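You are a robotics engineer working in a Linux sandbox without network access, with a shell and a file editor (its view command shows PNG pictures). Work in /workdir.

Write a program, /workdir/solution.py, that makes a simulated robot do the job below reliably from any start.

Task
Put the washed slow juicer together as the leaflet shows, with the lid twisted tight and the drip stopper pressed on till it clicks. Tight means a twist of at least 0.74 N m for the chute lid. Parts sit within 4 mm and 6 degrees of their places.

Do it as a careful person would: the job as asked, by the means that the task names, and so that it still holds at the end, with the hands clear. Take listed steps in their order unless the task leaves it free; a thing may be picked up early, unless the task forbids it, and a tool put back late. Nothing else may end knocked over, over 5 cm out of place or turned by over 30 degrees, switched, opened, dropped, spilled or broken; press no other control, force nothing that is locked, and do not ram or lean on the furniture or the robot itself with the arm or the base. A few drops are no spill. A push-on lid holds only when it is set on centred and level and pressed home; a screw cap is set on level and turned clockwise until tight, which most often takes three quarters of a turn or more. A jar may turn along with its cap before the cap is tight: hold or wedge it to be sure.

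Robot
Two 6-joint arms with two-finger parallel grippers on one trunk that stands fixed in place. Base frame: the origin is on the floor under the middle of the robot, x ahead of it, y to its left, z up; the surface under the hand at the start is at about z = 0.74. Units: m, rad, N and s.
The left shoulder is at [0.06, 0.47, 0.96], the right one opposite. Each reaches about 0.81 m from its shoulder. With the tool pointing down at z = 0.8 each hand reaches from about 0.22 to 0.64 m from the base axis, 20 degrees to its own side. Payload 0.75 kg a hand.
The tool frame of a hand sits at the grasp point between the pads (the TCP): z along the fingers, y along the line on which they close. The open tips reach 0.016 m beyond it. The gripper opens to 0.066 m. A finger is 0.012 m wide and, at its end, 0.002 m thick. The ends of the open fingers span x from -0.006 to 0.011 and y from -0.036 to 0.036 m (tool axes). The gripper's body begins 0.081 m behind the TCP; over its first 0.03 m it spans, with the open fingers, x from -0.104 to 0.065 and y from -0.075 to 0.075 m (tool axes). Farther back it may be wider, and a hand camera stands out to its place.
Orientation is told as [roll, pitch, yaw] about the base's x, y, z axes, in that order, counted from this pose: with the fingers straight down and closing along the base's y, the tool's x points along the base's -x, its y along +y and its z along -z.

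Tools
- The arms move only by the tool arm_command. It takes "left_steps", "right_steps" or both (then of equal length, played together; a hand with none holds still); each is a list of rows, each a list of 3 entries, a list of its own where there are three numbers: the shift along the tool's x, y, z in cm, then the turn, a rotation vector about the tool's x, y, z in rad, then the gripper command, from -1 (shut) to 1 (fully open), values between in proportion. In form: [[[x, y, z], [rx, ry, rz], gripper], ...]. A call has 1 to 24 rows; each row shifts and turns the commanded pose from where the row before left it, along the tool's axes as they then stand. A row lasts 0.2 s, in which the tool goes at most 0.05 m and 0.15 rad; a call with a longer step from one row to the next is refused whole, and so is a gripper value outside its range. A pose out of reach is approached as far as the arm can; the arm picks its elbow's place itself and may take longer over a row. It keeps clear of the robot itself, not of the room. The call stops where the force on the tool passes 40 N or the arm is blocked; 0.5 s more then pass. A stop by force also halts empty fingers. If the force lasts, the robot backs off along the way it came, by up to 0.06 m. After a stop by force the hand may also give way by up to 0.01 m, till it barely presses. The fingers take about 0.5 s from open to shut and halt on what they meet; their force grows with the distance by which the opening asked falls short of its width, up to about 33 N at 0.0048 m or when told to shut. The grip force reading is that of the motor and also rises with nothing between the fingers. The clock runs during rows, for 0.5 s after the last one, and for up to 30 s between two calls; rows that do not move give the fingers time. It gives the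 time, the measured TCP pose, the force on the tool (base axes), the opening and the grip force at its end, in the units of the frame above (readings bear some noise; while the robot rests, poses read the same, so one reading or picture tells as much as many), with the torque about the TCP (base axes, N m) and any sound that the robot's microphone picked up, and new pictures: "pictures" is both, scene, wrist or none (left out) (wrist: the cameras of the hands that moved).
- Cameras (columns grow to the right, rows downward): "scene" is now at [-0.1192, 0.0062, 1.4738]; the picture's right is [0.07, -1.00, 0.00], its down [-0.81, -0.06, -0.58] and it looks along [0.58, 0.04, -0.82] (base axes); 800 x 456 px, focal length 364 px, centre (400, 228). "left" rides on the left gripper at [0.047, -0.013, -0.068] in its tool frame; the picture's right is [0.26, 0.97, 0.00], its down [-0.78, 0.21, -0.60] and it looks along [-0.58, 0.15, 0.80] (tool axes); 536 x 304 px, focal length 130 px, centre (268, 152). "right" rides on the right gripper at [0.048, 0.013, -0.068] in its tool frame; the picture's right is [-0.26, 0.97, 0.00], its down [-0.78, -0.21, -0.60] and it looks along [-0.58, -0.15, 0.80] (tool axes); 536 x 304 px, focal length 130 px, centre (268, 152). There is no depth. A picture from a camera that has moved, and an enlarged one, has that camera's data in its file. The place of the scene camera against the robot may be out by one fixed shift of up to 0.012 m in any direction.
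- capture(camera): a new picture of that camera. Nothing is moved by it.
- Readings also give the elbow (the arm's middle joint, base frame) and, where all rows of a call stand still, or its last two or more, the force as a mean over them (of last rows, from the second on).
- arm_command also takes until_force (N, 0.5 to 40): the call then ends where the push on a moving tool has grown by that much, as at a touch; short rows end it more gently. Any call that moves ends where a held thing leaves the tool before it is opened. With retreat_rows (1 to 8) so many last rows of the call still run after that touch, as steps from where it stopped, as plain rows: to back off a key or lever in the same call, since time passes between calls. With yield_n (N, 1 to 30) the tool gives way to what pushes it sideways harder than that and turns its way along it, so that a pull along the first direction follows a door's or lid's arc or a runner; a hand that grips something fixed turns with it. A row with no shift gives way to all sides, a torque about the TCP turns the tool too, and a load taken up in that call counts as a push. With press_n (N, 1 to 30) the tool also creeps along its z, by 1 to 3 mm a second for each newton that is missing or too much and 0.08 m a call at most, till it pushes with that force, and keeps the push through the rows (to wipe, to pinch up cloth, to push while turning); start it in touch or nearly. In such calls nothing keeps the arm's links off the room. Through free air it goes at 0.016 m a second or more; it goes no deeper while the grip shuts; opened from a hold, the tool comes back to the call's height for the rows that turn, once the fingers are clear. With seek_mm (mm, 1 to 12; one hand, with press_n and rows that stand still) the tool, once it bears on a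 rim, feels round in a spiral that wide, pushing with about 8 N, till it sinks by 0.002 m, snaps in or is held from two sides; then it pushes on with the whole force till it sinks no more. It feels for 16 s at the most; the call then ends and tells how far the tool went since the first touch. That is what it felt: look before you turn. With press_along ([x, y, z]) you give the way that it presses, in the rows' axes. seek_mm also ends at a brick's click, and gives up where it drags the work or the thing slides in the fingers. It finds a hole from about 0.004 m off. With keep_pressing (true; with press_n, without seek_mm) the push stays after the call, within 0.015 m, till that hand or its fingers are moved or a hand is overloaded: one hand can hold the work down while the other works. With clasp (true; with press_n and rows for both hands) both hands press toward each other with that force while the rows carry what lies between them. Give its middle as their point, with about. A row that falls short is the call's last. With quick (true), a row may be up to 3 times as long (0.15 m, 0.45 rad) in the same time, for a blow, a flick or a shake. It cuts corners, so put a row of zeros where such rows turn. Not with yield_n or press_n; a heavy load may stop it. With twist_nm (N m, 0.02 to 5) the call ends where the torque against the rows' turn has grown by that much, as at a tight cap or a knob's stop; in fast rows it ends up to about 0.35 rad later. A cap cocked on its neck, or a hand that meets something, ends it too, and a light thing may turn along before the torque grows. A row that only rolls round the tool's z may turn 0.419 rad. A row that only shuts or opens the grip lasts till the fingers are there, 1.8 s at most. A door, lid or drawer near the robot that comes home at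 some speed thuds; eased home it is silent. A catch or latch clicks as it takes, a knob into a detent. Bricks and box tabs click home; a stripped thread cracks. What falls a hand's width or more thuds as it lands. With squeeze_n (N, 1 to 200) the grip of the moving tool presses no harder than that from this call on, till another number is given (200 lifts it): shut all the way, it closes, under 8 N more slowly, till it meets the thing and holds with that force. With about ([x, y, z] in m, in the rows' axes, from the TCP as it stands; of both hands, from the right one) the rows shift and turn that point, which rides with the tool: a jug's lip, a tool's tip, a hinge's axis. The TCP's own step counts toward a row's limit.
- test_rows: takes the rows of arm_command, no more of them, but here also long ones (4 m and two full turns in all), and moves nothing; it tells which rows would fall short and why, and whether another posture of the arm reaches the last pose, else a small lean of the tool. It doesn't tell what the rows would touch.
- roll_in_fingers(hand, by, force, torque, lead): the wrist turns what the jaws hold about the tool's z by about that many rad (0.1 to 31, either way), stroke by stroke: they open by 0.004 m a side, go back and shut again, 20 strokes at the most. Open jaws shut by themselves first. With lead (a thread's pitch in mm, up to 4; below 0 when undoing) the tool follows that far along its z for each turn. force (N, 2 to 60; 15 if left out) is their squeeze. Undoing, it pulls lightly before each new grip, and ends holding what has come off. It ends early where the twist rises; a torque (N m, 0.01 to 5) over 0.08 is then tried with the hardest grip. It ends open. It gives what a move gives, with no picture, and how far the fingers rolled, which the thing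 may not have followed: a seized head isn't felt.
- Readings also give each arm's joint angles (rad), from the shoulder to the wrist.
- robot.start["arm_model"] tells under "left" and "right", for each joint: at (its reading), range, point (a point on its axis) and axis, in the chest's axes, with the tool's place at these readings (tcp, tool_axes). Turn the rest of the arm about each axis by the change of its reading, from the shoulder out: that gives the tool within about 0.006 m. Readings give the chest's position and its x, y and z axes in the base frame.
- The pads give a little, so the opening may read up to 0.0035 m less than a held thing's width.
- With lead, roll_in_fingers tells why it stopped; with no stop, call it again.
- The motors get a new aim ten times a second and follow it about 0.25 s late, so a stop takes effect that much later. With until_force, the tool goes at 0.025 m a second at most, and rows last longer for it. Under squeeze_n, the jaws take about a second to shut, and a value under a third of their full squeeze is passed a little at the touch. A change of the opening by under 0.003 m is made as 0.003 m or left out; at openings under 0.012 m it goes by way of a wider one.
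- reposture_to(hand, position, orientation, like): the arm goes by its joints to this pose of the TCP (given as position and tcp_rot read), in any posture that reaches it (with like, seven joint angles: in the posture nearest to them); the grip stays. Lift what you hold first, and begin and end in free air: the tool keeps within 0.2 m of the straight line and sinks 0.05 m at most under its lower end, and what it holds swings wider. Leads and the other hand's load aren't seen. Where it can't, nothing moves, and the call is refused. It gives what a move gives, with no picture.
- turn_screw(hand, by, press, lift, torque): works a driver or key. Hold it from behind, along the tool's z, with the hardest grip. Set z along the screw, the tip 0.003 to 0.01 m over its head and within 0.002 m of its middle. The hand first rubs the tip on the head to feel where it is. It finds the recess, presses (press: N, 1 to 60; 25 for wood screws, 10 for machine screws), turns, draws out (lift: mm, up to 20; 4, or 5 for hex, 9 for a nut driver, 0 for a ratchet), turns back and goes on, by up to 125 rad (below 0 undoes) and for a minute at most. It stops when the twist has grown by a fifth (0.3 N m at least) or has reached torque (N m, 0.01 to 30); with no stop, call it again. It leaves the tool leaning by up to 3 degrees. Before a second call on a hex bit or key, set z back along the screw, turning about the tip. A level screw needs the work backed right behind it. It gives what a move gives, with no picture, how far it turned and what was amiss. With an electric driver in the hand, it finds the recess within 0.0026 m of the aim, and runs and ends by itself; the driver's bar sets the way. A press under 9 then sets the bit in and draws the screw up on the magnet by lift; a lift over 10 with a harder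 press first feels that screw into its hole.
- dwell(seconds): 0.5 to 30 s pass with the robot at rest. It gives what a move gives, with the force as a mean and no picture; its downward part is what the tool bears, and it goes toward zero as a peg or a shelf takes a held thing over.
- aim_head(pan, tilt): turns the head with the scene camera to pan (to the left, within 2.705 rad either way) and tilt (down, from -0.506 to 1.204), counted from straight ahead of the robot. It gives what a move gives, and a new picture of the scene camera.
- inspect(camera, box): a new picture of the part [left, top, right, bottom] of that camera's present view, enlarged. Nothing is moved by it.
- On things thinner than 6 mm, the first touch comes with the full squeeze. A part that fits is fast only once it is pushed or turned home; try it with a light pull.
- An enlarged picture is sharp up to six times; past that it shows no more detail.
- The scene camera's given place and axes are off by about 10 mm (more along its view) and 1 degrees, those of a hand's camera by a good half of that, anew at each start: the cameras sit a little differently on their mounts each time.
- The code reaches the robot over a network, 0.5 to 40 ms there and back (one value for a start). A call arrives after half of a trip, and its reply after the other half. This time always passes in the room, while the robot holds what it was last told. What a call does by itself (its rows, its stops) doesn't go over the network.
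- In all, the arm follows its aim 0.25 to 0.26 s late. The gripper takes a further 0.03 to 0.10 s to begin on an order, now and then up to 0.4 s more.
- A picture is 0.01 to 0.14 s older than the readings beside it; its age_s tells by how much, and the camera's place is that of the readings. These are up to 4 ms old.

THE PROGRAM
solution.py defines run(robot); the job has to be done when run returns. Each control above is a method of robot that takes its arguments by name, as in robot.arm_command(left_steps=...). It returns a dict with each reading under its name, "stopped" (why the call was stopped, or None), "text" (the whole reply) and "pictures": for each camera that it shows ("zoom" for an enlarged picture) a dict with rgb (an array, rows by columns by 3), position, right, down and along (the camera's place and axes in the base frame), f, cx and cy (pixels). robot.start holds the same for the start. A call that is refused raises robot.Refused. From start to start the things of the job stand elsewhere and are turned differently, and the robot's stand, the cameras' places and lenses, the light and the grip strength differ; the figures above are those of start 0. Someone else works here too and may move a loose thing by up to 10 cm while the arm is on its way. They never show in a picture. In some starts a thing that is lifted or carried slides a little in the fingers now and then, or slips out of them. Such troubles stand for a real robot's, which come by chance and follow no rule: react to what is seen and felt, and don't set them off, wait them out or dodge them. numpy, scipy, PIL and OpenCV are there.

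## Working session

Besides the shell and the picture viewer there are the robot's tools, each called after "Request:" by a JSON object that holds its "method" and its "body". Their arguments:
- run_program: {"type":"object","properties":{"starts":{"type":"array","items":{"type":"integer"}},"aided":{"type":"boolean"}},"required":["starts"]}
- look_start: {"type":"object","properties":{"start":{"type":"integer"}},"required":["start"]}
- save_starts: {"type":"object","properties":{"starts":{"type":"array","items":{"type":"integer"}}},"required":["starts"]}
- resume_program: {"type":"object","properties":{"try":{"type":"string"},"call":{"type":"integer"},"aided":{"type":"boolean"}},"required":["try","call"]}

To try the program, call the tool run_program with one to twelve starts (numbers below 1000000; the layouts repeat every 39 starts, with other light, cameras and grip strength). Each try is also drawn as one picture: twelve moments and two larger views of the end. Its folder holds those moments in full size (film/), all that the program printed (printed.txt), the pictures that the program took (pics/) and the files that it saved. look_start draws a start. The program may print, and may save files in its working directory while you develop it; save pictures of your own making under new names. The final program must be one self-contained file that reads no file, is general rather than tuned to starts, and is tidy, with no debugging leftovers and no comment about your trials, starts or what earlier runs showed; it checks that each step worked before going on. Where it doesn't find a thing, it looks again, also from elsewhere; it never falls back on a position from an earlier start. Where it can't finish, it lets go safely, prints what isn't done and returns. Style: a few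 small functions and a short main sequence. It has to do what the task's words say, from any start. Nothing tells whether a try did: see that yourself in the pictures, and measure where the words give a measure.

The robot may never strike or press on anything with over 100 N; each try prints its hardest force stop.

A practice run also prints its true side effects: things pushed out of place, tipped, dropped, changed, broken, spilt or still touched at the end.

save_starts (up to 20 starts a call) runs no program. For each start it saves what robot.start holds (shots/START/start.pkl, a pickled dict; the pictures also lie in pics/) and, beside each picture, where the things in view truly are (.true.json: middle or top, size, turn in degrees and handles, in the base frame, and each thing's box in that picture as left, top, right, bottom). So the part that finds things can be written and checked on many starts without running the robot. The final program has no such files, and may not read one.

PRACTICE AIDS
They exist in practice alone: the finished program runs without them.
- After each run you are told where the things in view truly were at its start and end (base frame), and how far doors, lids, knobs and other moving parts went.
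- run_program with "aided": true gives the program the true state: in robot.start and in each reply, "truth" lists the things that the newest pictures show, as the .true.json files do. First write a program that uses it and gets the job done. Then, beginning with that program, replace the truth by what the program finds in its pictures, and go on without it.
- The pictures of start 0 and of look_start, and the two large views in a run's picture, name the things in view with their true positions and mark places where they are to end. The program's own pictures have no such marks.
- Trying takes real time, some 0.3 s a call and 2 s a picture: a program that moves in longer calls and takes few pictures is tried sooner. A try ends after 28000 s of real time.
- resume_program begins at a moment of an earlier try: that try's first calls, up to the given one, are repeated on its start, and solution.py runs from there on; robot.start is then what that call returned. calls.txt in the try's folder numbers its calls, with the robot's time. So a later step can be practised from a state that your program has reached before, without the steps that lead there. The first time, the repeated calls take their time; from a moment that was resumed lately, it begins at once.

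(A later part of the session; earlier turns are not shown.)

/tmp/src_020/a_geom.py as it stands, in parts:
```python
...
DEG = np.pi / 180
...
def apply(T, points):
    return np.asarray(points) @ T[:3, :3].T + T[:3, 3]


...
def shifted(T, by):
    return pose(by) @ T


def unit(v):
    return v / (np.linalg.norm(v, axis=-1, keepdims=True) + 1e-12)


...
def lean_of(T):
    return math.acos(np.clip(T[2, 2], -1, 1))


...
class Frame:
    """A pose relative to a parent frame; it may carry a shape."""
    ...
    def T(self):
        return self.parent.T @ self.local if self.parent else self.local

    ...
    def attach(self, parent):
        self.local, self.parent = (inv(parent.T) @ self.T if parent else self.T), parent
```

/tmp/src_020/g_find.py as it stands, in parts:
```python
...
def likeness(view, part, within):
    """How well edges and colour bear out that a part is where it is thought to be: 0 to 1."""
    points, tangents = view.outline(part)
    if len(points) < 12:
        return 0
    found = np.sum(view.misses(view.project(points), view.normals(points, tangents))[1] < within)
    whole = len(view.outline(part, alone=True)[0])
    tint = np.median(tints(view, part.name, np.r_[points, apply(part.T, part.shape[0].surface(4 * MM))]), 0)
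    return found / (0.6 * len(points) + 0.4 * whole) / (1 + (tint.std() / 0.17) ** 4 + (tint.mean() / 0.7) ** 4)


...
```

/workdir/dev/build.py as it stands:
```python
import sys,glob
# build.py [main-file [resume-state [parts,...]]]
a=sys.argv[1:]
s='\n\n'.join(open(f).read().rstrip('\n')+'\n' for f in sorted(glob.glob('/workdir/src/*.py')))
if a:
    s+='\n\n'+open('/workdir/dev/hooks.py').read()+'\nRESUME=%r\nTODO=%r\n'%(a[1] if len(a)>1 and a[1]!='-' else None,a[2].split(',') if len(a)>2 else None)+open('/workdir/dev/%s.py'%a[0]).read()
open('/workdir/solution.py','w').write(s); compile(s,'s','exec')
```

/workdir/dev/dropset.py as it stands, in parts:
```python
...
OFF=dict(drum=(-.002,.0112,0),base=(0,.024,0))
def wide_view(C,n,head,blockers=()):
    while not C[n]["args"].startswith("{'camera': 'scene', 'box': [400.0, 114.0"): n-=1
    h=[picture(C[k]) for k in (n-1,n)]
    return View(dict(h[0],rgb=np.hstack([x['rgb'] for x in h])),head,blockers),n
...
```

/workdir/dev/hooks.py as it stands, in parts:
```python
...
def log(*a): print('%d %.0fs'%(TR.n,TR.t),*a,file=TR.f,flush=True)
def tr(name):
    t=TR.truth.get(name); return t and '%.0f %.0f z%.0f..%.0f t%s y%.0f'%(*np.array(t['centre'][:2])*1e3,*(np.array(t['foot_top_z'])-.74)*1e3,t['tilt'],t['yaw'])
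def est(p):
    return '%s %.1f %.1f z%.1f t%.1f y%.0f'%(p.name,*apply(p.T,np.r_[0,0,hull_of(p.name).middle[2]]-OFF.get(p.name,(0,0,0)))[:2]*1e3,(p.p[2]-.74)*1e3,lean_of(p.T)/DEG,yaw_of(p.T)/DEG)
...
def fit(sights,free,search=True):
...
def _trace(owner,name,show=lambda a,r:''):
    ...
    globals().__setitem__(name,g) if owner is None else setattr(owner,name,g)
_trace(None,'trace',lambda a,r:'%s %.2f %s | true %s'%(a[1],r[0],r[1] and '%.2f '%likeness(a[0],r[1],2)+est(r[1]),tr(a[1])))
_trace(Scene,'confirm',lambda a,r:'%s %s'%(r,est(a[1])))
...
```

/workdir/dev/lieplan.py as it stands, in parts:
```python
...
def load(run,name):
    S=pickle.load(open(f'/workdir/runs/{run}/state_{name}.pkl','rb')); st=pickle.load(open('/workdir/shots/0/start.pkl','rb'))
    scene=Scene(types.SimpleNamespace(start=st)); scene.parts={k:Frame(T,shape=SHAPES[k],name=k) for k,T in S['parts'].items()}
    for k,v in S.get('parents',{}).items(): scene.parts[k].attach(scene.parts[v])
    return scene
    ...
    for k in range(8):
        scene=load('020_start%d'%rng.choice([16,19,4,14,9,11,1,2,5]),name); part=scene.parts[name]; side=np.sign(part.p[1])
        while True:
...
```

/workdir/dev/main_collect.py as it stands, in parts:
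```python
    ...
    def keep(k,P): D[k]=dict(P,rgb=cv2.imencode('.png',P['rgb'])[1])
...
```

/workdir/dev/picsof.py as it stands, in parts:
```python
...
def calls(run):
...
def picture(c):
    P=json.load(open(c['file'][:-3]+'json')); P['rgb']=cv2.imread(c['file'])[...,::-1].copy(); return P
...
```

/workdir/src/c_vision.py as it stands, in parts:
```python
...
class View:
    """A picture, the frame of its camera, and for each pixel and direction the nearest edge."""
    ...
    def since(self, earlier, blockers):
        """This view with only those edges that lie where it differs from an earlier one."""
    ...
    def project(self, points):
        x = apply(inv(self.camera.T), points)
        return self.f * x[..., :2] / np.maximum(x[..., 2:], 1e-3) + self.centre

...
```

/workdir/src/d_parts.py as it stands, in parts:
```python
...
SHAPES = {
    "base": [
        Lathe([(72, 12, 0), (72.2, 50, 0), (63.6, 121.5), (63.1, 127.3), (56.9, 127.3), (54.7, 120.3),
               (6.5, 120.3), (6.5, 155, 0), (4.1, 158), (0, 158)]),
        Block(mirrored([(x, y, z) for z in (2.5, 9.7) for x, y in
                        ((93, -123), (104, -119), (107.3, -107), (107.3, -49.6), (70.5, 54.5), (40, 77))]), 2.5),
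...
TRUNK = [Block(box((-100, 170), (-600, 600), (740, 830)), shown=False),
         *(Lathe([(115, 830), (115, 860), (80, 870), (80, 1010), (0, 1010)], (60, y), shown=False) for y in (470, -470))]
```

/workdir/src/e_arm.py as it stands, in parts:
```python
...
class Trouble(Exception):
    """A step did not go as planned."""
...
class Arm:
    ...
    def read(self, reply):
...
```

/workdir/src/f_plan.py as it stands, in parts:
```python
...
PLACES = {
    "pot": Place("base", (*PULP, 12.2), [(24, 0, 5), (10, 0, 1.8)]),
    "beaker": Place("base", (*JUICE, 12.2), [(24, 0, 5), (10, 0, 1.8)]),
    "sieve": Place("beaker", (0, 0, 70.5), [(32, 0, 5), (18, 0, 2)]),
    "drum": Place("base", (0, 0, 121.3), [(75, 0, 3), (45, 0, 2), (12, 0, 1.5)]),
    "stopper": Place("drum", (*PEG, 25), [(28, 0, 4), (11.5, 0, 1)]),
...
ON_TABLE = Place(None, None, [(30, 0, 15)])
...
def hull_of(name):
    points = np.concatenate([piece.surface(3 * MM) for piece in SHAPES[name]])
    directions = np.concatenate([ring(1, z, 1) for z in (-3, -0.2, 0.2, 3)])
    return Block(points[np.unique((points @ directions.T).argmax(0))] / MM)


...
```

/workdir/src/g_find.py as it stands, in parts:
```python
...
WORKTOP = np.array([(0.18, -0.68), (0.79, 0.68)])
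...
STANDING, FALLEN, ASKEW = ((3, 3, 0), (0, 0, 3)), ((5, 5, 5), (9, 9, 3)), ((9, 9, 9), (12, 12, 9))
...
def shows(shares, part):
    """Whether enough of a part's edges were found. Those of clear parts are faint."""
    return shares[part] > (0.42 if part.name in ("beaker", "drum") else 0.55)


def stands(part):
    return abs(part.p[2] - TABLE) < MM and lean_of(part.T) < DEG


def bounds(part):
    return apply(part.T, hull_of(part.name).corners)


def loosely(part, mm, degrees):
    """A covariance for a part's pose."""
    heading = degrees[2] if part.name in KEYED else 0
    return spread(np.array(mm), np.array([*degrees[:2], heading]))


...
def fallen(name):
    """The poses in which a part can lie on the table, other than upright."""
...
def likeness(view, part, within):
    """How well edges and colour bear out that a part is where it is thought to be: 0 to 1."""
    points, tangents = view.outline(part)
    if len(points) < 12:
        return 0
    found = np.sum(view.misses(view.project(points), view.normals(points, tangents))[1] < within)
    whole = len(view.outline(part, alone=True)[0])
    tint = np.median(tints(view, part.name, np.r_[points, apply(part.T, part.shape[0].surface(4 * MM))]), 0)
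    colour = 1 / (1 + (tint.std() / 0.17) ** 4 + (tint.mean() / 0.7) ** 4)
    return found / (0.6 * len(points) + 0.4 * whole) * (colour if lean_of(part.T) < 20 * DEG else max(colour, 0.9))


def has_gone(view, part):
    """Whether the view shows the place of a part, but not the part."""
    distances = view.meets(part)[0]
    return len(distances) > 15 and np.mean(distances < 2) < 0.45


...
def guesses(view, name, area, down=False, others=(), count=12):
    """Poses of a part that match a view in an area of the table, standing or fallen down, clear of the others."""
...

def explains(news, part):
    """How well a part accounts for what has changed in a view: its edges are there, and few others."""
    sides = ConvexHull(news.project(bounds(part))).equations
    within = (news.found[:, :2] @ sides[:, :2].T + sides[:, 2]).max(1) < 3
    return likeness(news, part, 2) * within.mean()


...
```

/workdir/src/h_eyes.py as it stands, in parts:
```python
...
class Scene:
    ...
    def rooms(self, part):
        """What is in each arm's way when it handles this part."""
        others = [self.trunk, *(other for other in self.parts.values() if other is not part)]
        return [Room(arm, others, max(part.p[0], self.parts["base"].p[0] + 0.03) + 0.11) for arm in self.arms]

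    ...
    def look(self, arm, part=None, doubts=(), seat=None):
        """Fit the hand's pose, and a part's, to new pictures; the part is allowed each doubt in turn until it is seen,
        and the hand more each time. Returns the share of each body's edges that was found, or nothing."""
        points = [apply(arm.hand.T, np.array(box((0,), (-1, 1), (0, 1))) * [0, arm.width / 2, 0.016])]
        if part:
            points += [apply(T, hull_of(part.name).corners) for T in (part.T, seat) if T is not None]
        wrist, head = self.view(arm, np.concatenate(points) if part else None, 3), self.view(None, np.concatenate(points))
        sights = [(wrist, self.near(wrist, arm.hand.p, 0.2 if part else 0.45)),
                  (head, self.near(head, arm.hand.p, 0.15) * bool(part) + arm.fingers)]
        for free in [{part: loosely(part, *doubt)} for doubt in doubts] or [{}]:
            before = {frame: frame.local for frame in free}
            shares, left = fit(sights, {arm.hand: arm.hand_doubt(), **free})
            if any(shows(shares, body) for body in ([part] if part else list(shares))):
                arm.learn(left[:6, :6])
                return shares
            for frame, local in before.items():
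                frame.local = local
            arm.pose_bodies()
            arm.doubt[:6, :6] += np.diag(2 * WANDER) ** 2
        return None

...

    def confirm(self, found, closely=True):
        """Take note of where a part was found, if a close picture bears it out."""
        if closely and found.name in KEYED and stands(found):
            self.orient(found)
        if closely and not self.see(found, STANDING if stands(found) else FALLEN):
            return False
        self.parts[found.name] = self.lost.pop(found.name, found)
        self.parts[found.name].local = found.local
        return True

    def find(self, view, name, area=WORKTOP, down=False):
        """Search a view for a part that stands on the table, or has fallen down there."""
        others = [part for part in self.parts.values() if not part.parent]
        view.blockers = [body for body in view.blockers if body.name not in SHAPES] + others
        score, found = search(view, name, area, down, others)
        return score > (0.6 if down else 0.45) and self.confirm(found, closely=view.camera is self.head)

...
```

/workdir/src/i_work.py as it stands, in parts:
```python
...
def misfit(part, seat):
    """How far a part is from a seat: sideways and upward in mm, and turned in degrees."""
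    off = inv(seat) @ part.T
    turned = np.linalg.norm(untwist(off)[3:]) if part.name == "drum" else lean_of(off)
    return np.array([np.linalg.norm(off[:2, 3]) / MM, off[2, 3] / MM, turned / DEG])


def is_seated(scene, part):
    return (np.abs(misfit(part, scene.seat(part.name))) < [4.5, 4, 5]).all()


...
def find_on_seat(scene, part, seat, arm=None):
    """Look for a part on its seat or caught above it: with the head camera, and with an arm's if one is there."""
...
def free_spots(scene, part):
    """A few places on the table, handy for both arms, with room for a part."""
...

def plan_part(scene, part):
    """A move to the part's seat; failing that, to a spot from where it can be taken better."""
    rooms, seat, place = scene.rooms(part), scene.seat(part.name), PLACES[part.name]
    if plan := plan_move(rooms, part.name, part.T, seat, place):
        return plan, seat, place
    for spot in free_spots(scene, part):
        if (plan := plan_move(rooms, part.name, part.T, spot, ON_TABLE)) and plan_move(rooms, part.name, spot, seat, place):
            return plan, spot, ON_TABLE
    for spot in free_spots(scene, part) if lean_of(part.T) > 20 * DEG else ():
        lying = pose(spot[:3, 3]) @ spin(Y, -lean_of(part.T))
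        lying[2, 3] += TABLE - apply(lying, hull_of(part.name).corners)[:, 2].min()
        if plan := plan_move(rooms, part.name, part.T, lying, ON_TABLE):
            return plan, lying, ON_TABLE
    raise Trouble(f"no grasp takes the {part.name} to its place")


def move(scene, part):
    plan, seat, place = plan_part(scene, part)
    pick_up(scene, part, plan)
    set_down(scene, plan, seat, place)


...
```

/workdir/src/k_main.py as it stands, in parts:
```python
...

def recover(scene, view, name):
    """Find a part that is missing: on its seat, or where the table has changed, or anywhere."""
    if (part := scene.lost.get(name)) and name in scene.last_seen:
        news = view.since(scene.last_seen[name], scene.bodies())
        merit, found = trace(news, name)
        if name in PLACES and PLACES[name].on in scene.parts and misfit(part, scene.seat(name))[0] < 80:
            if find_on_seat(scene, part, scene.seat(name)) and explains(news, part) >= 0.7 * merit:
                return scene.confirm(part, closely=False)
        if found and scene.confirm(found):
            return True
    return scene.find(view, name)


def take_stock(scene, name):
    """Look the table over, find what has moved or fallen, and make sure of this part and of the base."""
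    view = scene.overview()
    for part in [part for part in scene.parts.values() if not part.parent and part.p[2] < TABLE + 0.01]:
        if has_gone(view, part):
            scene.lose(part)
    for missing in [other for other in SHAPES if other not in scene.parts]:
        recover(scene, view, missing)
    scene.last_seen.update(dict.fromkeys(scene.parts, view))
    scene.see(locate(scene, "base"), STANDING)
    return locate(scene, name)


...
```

```bash
cd /workdir && python3 - <<'E'
def sub(p,a,b):
    s=open(p).read(); assert s.count(a)==1,(p,a,s.count(a)); open(p,'w').write(s.replace(a,b))
sub('src/g_find.py','''    colour = 1 / (1 + (tint.std() / 0.17) ** 4 + (tint.mean() / 0.7) ** 4)
    return found / (0.6 * len(points) + 0.4 * whole) * (colour if lean_of(part.T) < 20 * DEG else max(colour, 0.9))
''','''    return found / (0.6 * len(points) + 0.4 * whole) / (1 + (tint.std() / 0.17) ** 4 + (tint.mean() / 0.7) ** 4)
''')
E
cd dev && cat > set22.py <<'E'
from dropset import *
def cases22(starts):
    for st in starts:
        run='022_start%d'%st; C=calls(run); L=open(f'/workdir/runs/{run}/log.txt').read().split('\n'); step=None; seen=set()
        for i,l in enumerate(L):
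            if 'STATE' in l: step=l.split()[3]; n0=int(l.split()[0])
            if ' - trace ' in l and l.split()[4]==step and step not in seen and 'None' not in l:
                seen.add(step); n=int(l.split()[0]); S=pickle.load(open(f'/workdir/runs/{run}/state_{step}.pkl','rb')); head=Frame(S['head'])
                parts={k:Frame(T,shape=SHAPES[k],name=k) for k,T in S['parts'].items() if k!=step}
                for k,v in S['parents'].items(): parts[k].attach(parts[v])
                bodies=[Frame(shape=TRUNK),*parts.values()]
                view,k=wide_view(C,n,head,bodies); before,_=wide_view(C,k-2,head)
                conf=next((x for x in L[i:i+12] if 'confirm' in x),None)
                if not conf or 'file' not in C[int(conf.split()[0])]: continue
                close=View(picture(C[int(conf.split()[0])]),head,bodies)
                t=l.split('| true ')[1].split(); b=parts['base']; off=apply(b.T,-np.array(OFF['base'])); off=off[:2]-S['truth']['base']['centre'][:2]
                yield types.SimpleNamespace(st=st,name=step,view=view,before=before,bodies=bodies,close=close,true=np.array(t[:2],float)/1e3+off,tilt=t[3],line=l)
E
cat > flip22.py <<'E'
from set22 import *
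for c in cases22([int(a) for a in sys.argv[1:]]):
    if c.tilt=='t0' or c.name=='drum': continue
    news=c.view.since(c.before,c.bodies); area=(c.true+[[-.06],[.06]])
    G=sorted([*guesses(news,c.name,area,False,count=2),*guesses(news,c.name,area,True,count=30)],key=lambda p:-explains(news,p)); keep=[]
    for p in G:
        if all(p.T[:3,2]@q.T[:3,2]<.8 for q in keep) and len(keep)<4: keep.append(p)
    out=[]
    for p in keep:
        a=likeness(news,p,2),explains(news,p)/explains(news,keep[0]); sh=fit([(c.close,[p])],{p:loosely(p,*(STANDING if stands(p) else ASKEW))})[0][p]
        out.append('%.2f,%.2f>%.2f,%.3f d%2.0f t%3.0f y%4.0f'%(*a,sh,explains(c.close,p),1e3*np.linalg.norm(apply(p.T,hull_of(c.name).middle)[:2]-c.true),lean_of(p.T)/DEG,np.arctan2(p.T[1,2],p.T[0,2])/DEG))
    print(c.st,c.name[:4],c.tilt,' | '.join(out),flush=True)
E
export OMP_NUM_THREADS=1 OPENBLAS_NUM_THREADS=1; (timeout 570 python3 flip22.py 39 42 45 47 49 > /tmp/d1.txt 2>&1 & timeout 570 python3 flip22.py 51 52 54 56 57  > /tmp/d2.txt 2>&1; wait); cat /tmp/d1.txt /tmp/d2.txt
```

```text
39 pot t91 0.68,1.00>0.88,0.049 d 2 t 88 y -15 | 0.54,0.79>0.73,0.031 d 0 t 90 y 165 | 0.41,0.61>0.56,0.022 d11 t171 y 177 | 0.38,0.54>0.17,0.009 d12 t  0 y  68
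39 siev t20 0.82,1.00>0.62,0.070 d 5 t 53 y-153 | 0.81,1.01>0.65,0.073 d 5 t 37 y 170 | 0.80,0.98>0.61,0.061 d 2 t171 y  62 | 0.69,0.86>0.56,0.064 d 1 t  0 y 171
39 bask t86 0.83,1.00>0.95,0.196 d 2 t 86 y 114 | 0.62,0.73>0.32,0.091 d 4 t 97 y -57 | 0.48,0.57>0.19,0.057 d 8 t  0 y-126 | 0.46,0.55>0.23,0.064 d 7 t 87 y-174
39 auge t98 0.72,1.00>0.65,0.099 d 2 t 97 y  66 | 0.57,0.62>0.31,0.050 d21 t132 y  29 | 0.67,0.58>0.51,0.068 d15 t 85 y-106 | 0.60,0.43>0.19,0.026 d42 t  0 y  79
39 push t81 0.90,1.00>0.88,0.120 d 2 t 81 y-174 | 0.69,0.84>0.39,0.060 d 6 t 94 y   5 | 0.49,0.49>0.27,0.034 d38 t  0 y  22 | 0.36,0.32>0.22,0.029 d14 t 84 y-118
42 pot t90 0.42,1.00>0.83,0.056 d 6 t 91 y  60 | 0.31,0.81>0.75,0.044 d 3 t 92 y-118 | 0.23,0.54>0.14,0.014 d23 t  0 y-118 | 0.19,0.46>0.34,0.013 d19 t171 y -18
42 seal t180 0.86,1.00>0.99,0.032 d 0 t180 y  21 | 0.81,0.90>0.60,0.017 d 1 t102 y  22 | 0.75,0.88>0.76,0.027 d 0 t  0 y-159 | 0.72,0.86>0.87,0.029 d 6 t 78 y-157
42 cage t85 0.83,1.00>0.87,0.209 d 1 t 85 y  60 | 0.29,0.35>0.30,0.076 d 3 t 94 y-121 | 0.16,0.19>0.15,0.026 d26 t177 y 103 | 0.14,0.14>0.19,0.022 d21 t 64 y -26
42 auge t98 0.68,1.00>0.54,0.085 d 1 t 98 y -56 | 0.36,0.44>0.16,0.028 d18 t  0 y  48 | 0.26,0.34>0.29,0.018 d 9 t 98 y -94 | 0.25,0.32>0.40,0.015 d 1 t 95 y 124
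42 push t81 0.74,1.00>0.81,0.121 d 1 t 81 y  96 | 0.71,0.97>0.50,0.080 d 1 t116 y  65 | 0.48,0.67>0.29,0.055 d12 t 75 y -97 | 0.42,0.51>0.23,0.038 d15 t113 y -58
45 pot t90 0.60,1.00>0.73,0.085 d 2 t 91 y -29 | 0.46,0.78>0.63,0.059 d 2 t 90 y 150 | 0.30,0.38>0.23,0.011 d19 t 75 y  60 | 0.23,0.31>0.18,0.025 d17 t  0 y 134
45 bask t86 0.91,1.00>0.98,0.285 d 2 t 86 y 132 | 0.54,0.59>0.37,0.103 d 2 t 91 y -50 | 0.44,0.47>0.17,0.077 d 1 t  0 y  29 | 0.45,0.42>0.25,0.057 d13 t 79 y  48
45 push t81 0.92,1.00>0.81,0.100 d 2 t 80 y -66 | 0.59,0.58>0.41,0.051 d13 t100 y 114 | 0.39,0.30>0.21,0.019 d19 t111 y   7 | 0.30,0.30>0.12,0.023 d 2 t 85 y -95
47 beak t90 0.53,1.00>0.58,0.142 d 1 t 90 y 121 | 0.50,1.00>0.54,0.118 d 2 t 91 y -59 | 0.30,0.35>0.15,0.030 d44 t 94 y  12 | 0.21,0.28>0.14,0.026 d27 t 79 y-179
47 cage t85 0.90,1.00>0.88,0.352 d 2 t 85 y  75 | 0.40,0.41>0.34,0.150 d11 t 93 y-106 | 0.30,0.33>0.14,0.082 d10 t  0 y-104 | 0.26,0.28>0.20,0.083 d18 t148 y  28
47 auge t98 0.68,1.00>0.62,0.176 d 1 t 98 y-106 | 0.65,1.01>0.44,0.142 d 6 t 90 y  72 | 0.40,0.66>0.18,0.057 d11 t  0 y -25 | 0.36,0.55>0.41,0.070 d10 t132 y  33
49 beak t91 0.61,1.00>0.56,0.157 d 6 t 89 y-120 | 0.59,1.04>0.57,0.161 d 7 t 91 y  60 | 0.35,0.47>0.23,0.046 d19 t166 y -18 | 0.33,0.45>0.12,0.027 d16 t  0 y -81
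49 siev t160 0.77,1.00>0.63,0.087 d 2 t 51 y 170 | 0.66,0.89>0.47,0.071 d 3 t 42 y 159 | 0.63,0.77>0.41,0.060 d 2 t  0 y-172 | 0.54,0.67>0.42,0.051 d10 t 96 y -19
49 bask t86 0.91,1.00>0.86,0.181 d 3 t 86 y  16 | 0.43,0.48>0.33,0.063 d 8 t 89 y-165 | 0.35,0.36>0.14,0.021 d10 t101 y 110 | 0.35,0.36>0.17,0.030 d17 t 77 y -71
49 auge t98 0.59,1.00>0.45,0.153 d 6 t 96 y -50 | 0.56,0.84>0.44,0.115 d12 t101 y 127 | 0.48,0.76>0.19,0.064 d18 t  0 y -56 | 0.52,0.74>0.24,0.073 d24 t101 y   3
49 push t81 0.75,1.00>0.47,0.081 d 7 t 97 y  69 | 0.55,0.77>0.38,0.051 d14 t 99 y -96 | 0.47,0.65>0.33,0.057 d 2 t 79 y-118 | 0.40,0.52>0.30,0.050 d 8 t 79 y  86
51 beak t90 0.65,1.00>0.63,0.272 d 4 t 90 y -30 | 0.62,1.07>0.52,0.216 d 3 t 90 y 150 | 0.24,0.32>0.14,0.048 d11 t 82 y-165 | 0.19,0.26>0.11,0.043 d18 t 87 y 121
51 cage t85 0.94,1.00>0.95,0.475 d 3 t 85 y -21 | 0.32,0.34>0.17,0.096 d 5 t 90 y-119 | 0.32,0.33>0.31,0.157 d 5 t 96 y 157 | 0.20,0.19>0.11,0.063 d18 t  0 y  21
51 push t81 0.80,1.00>0.76,0.149 d 2 t 80 y -74 | 0.55,0.62>0.40,0.080 d 6 t 83 y 119 | 0.47,0.47>0.32,0.043 d17 t126 y -34 | 0.29,0.32>0.18,0.042 d 7 t113 y  72
52 pot t90 0.42,1.00>0.70,0.069 d 3 t 89 y -60 | 0.36,0.89>0.80,0.062 d 0 t 90 y 120 | 0.26,0.60>0.20,0.037 d20 t  0 y 126 | 0.26,0.58>0.30,0.021 d14 t173 y  28
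52 seal t38 0.67,1.00>0.46,0.023 d 6 t  0 y 116 | 0.62,0.96>0.43,0.022 d 7 t165 y -30 | 0.64,0.95>0.67,0.032 d 2 t 79 y-136 | 0.79,0.89>0.70,0.023 d 8 t 97 y  48
52 cage t85 0.91,1.00>0.97,0.485 d 2 t 85 y-108 | 0.35,0.38>0.20,0.094 d 2 t 98 y  -0 | 0.30,0.33>0.16,0.101 d 5 t 84 y 173 | 0.27,0.25>0.29,0.131 d 4 t 97 y  76
52 auge t98 0.64,1.00>0.44,0.130 d29 t126 y 143 | 0.32,0.69>0.34,0.059 d12 t 88 y -52 | 0.26,0.44>0.31,0.064 d19 t129 y -27 | 0.19,0.34>0.29,0.040 d23 t  0 y   7
52 push t81 0.74,1.00>0.76,0.046 d 6 t 81 y 175 | 0.72,0.81>0.54,0.029 d12 t107 y  -9 | 0.53,0.73>0.36,0.029 d10 t 90 y -31 | 0.45,0.56>0.29,0.025 d26 t 76 y 148
54 bask t86 0.95,1.00>0.87,0.276 d 3 t 86 y  -8 | 0.44,0.43>0.27,0.072 d 5 t 90 y 174 | 0.38,0.37>0.16,0.034 d 4 t 86 y  78 | 0.32,0.33>0.19,0.067 d 5 t 83 y-108
54 auge t98 0.74,1.00>0.92,0.197 d 4 t 98 y-157 | 0.72,1.16>0.53,0.178 d13 t131 y-132 | 0.64,0.60>0.14,0.024 d43 t 80 y  24 | 0.45,0.34>0.15,0.021 d56 t  0 y 105
56 beak t91 0.71,1.00>0.52,0.175 d 0 t 89 y  77 | 0.70,1.16>0.62,0.212 d 0 t 91 y-104 | 0.27,0.30>0.14,0.042 d19 t 88 y 177 | 0.26,0.28>0.17,0.033 d21 t163 y  11
56 seal t90 0.66,1.00>0.34,0.020 d 6 t  0 y  62 | 0.56,1.42>1.00,0.042 d 4 t 90 y 147 | 0.54,1.38>0.66,0.023 d 3 t 90 y -33 | 0.63,1.32>0.31,0.014 d 9 t 95 y  85
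56 cage t85 0.89,1.00>0.93,0.257 d 0 t 85 y  45 | 0.26,0.28>0.37,0.062 d 4 t 94 y-131 | 0.19,0.21>0.23,0.021 d13 t107 y 138 | 0.15,0.15>0.19,0.018 d 3 t 73 y -43
56 push t81 0.94,1.00>0.80,0.085 d 0 t 80 y -18 | 0.61,0.54>0.42,0.046 d 8 t 80 y 162 | 0.42,0.43>0.23,0.026 d19 t  0 y -79 | 0.41,0.38>0.27,0.027 d13 t109 y   9
57 beak t90 0.64,1.00>0.42,0.153 d 2 t 89 y  31 | 0.63,1.05>0.54,0.194 d 1 t 90 y-149 | 0.26,0.32>0.18,0.036 d27 t151 y -21 | 0.25,0.30>0.11,0.031 d 5 t  0 y 116
57 cage t85 0.92,1.00>0.92,0.295 d 1 t 85 y-147 | 0.32,0.34>0.16,0.071 d 2 t  0 y -84 | 0.30,0.29>0.25,0.085 d 7 t 97 y  29 | 0.26,0.27>0.19,0.069 d11 t157 y -26
57 auge t98 0.64,1.00>0.77,0.282 d 2 t 98 y-125 | 0.49,0.50>0.33,0.116 d18 t 99 y -92 | 0.63,0.45>0.37,0.113 d 4 t 95 y  57 | 0.43,0.38>0.26,0.088 d15 t  0 y-172
```

```bash
cd /workdir && python3 - <<'E'
def sub(p,a,b):
    s=open(p).read(); assert s.count(a)==1,(p,a,s.count(a)); open(p,'w').write(s.replace(a,b))
p='src/g_find.py'; s=open(p).read(); i=s.index('def explains')
s=s[:i]+'''def explains(view, part):
    """How well a part accounts for a view: its edges are there, and its outline takes in many of the view's."""
    sides = ConvexHull(view.project(bounds(part))).equations
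    return likeness(view, part, 2) * np.mean((view.found[:, :2] @ sides[:, :2].T + sides[:, 2]).max(1) < 3)


def trace(news, name):
    """The few poses, standing or fallen, in which a part best accounts for what has changed in a view."""
    finds, best = list(guesses(news, name, WORKTOP, count=6)), []
    if not any(likeness(news, part, 2) > 0.9 for part in finds):
        finds += guesses(news, name, WORKTOP, down=True, count=40)
    for part in sorted(finds, key=lambda part: -explains(news, part)):
        rival = all(part.T[:3, 2] @ other.T[:3, 2] < 0.8 and np.linalg.norm(part.p - other.p) < 0.13 for other in best)
        if rival and likeness(news, part, 2) > 0.3:
            best.append(part)
    return best[:4]
'''
open(p,'w').write(s)
sub('src/h_eyes.py','''    def confirm(self, found''','''    def choose(self, finds):
        """Of several guesses at a part, the one that a close picture bears out best. It may also lean on something."""
        view = self.view(None, np.concatenate([bounds(found) for found in finds]))
        tries = [(found, STANDING) for found in finds if stands(found)] + [(copy.copy(found), ASKEW) for found in finds]
        for found, doubt in tries:
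            fit([(view, [found])], {found: loosely(found, *doubt)})
        return max(tries, key=lambda entry: explains(view, entry[0]) * (1 if entry[1] is STANDING else 0.85))[0]

    def confirm(self, found''')
sub('src/h_eyes.py','''            if any(shows(shares, body) for body in ([part] if part else list(shares))):
''','''            seen = any(shows(shares, body) for body in ([part] if part else list(shares)))
            if seen and not (part and has_gone(wrist, part, 0.25)):
''')
sub('src/g_find.py','''def has_gone(view, part):''','''def has_gone(view, part, least=0.45):''')
sub('src/g_find.py','''np.mean(distances < 2) < 0.45''','''np.mean(distances < 2) < least''')
sub('src/g_find.py','''len(distances) > 15 and''','''len(distances) > 25 and''') if 0 else None
s=open('src/k_main.py').read(); i=s.index('def recover('); j=s.index('def take_stock(')
s=s[:i]+'''def recover(scene, view, name):
    """Find a part that is missing: on its seat, or where the table has changed, or anywhere."""
    if (part := scene.lost.get(name)) and name in scene.last_seen:
        near = name in PLACES and PLACES[name].on in scene.parts and misfit(part, scene.seat(name))[0] < 80
        there = near and find_on_seat(scene, part, scene.seat(name))
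        news = view.since(scene.last_seen[name], scene.bodies())
        if not (there and is_seated(scene, part)) and (finds := trace(news, name)):
            found = scene.choose(finds)
            if not (there and explains(news, part) > 0.7 * explains(news, found)) and scene.confirm(found):
                return True
        if there:
            return scene.confirm(part, closely=False)
    return scene.find(view, name)


'''+s[j:]
open('src/k_main.py','w').write(s)
s=open('src/i_work.py').read(); i=s.index('def plan_part('); j=s.index('def move(')
s=s[:i]+'''def laid(name, spot, arm):
    """The pose of a part that lies on its side at a spot, its top towards an arm."""
    towards = unit((arm.shoulder - spot[:3, 3]) * [1, 1, 0])
    rest = min(fallen(name), key=lambda T: lean_of(T) - 0.1 * towards @ T[:3, 2])
    return shifted(rest, spot[:3, 3] - rest[:3, :3] @ hull_of(name).middle * [1, 1, 0])


def plan_part(scene, part):
    """A move to the part's seat; failing that, to a spot from where it can be taken better."""
    plan_for = functools.partial(plan_move, scene.rooms(part), part.name)
    seat, place = scene.seat(part.name), PLACES[part.name]
    if plan := plan_for(part.T, seat, place):
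        return plan, seat, place
    spots = list(free_spots(scene, part))
    for spot in spots:
        if (plan := plan_for(part.T, spot, ON_TABLE)) and plan_for(spot, seat, place):
            return plan, spot, ON_TABLE
    for spot, arm in itertools.product(spots if lean_of(part.T) > 20 * DEG else (), scene.arms):
        lying = laid(part.name, spot, arm)
        if (plan := plan_for(part.T, lying, ON_TABLE)) and plan_for(lying, spot, ON_TABLE):
            return plan, lying, ON_TABLE
    raise Trouble(f"no grasp takes the {part.name} to its place")


'''+s[j:]
open('src/i_work.py','w').write(s)
sub('dev/hooks.py',"""_trace(None,'trace',lambda a,r:'%s %.2f %s | true %s'%(a[1],r[0],r[1] and '%.2f '%likeness(a[0],r[1],2)+est(r[1]),tr(a[1])))""",
"""_trace(None,'trace',lambda a,r:'%s %s | true %s'%(a[1],['%.2f '%likeness(a[0],p,2)+est(p) for p in r],tr(a[1])))
_trace(Scene,'choose',lambda a,r:est(r))""")
E
cd dev && export OMP_NUM_THREADS=1 OPENBLAS_NUM_THREADS=1; sed -i 's/part=scene.parts\[name\]; side=np.sign(part.p\[1\])/part=scene.parts.setdefault(name,Frame(pose((.3,.2,TABLE)),shape=SHAPES[name],name=name)); side=np.sign(part.p[1])/' lieplan.py; (timeout 570 python3 lieplan.py pot pusher auger stopper sieve > /tmp/d1.txt 2>&1 & timeout 570 python3 lieplan.py seal lid hopper > /tmp/d2.txt 2>&1; wait); cat /tmp/d1.txt /tmp/d2.txt
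```

```text
pot tilts [90, 180]
   90 lier100(5s) seatr46(1s) seatr82(2s) lier110(4s) seatr58(2s) seatr52(2s) seatr88(5s) seatr64(2s)
pusher tilts [80, 105]
   80 seatr55(0s) seatr65(2s) seatr55(0s) seatr65(1s) seatr50(2s) seatr50(0s) seatr40(0s) lier100(5s)
auger tilts [99, 134]
   99 seatr60(0s) seatr60(0s) lier110(17s) lier110(12s) seatr55(1s) seatr60(0s) liel130(12s) seatl55(0s)
stopper tilts [91, 180]
   91 seatl76(2s) seatl52(2s) NONE(11s) seatl58(2s) seatl70(2s) seatl58(4s) seatl82(3s) seatl88(1s)
sieve tilts [63, 90, 180]
   63 seatl52(2s) seatr46(0s) seatr46(0s) seatr40(0s) seatl22(2s) seatr46(0s) seatl40(3s) seatl40(4s)
seal tilts [90, 180]
   90 liel70(9s) seatl40(9s) seatr46(3s) seatl40(1s) seatr42(7s) lier80(9s) liel90(2s) seatl46(3s)
lid tilts [123, 180]
   123 lier90(5s) seatr75(1s) lier120(2s) seatr70(0s) lier100(2s) lier90(10s) seatr75(1s) seatr75(0s)
hopper tilts [47, 180]
   47 seatr70p(1s) seatr50p(0s) seatr50p(0s) seatr45p(0s) seatr50p(0s) seatr35p(0s) seatr65p(0s) seatr40p(0s)
```

```bash
cd /workdir && ls && wc -l src/*.py && export OMP_NUM_THREADS=1 OPENBLAS_NUM_THREADS=1 && python3 dev/build.py main_log && timeout 550 python3 dev/fake.py 3 2>&1 | tail -30
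```

```text
dev
pics
runs
shots
solution.py
src
start0
view
   21 src/_head.py
   96 src/a_geom.py
  147 src/b_shape.py
  177 src/c_vision.py
   70 src/d_parts.py
  191 src/e_arm.py
  224 src/f_plan.py
  141 src/g_find.py
  180 src/h_eyes.py
  217 src/i_work.py
   82 src/j_force.py
  117 src/k_main.py
 1663 total
~~^^^^^^^^^^^^^^^^^^^^^^^^^^^^^^
  File "solution.py", line 1303, in reach_for
    surprise = sight(scene, arm, part)
  File "solution.py", line 1293, in sight
    if not scene.look(arm, part, [((5, 5, 0.3), (0, 0, 2))] if stands(part) else [SEATED, CAUGHT, ASKEW]):
           ~~~~~~~~~~^^^^^^^^^^^^^^^^^^^^^^^^^^^^^^^^^^^^^^^^^^^^^^^^^^^^^^^^^^^^^^^^^^^^^^^^^^^^^^^^^^^^
  File "solution.py", line 1159, in look
    if seen and not (part and has_gone(wrist, part, 0.25)):
                              ~~~~~~~~^^^^^^^^^^^^^^^^^^^
TypeError: <lambda>() takes 2 positional arguments but 3 were given

3 time 20 calls 36 ['36 20s TROUBLE in pick_up TypeError <lambda>() takes 2 positional arguments but 3 were given']
```

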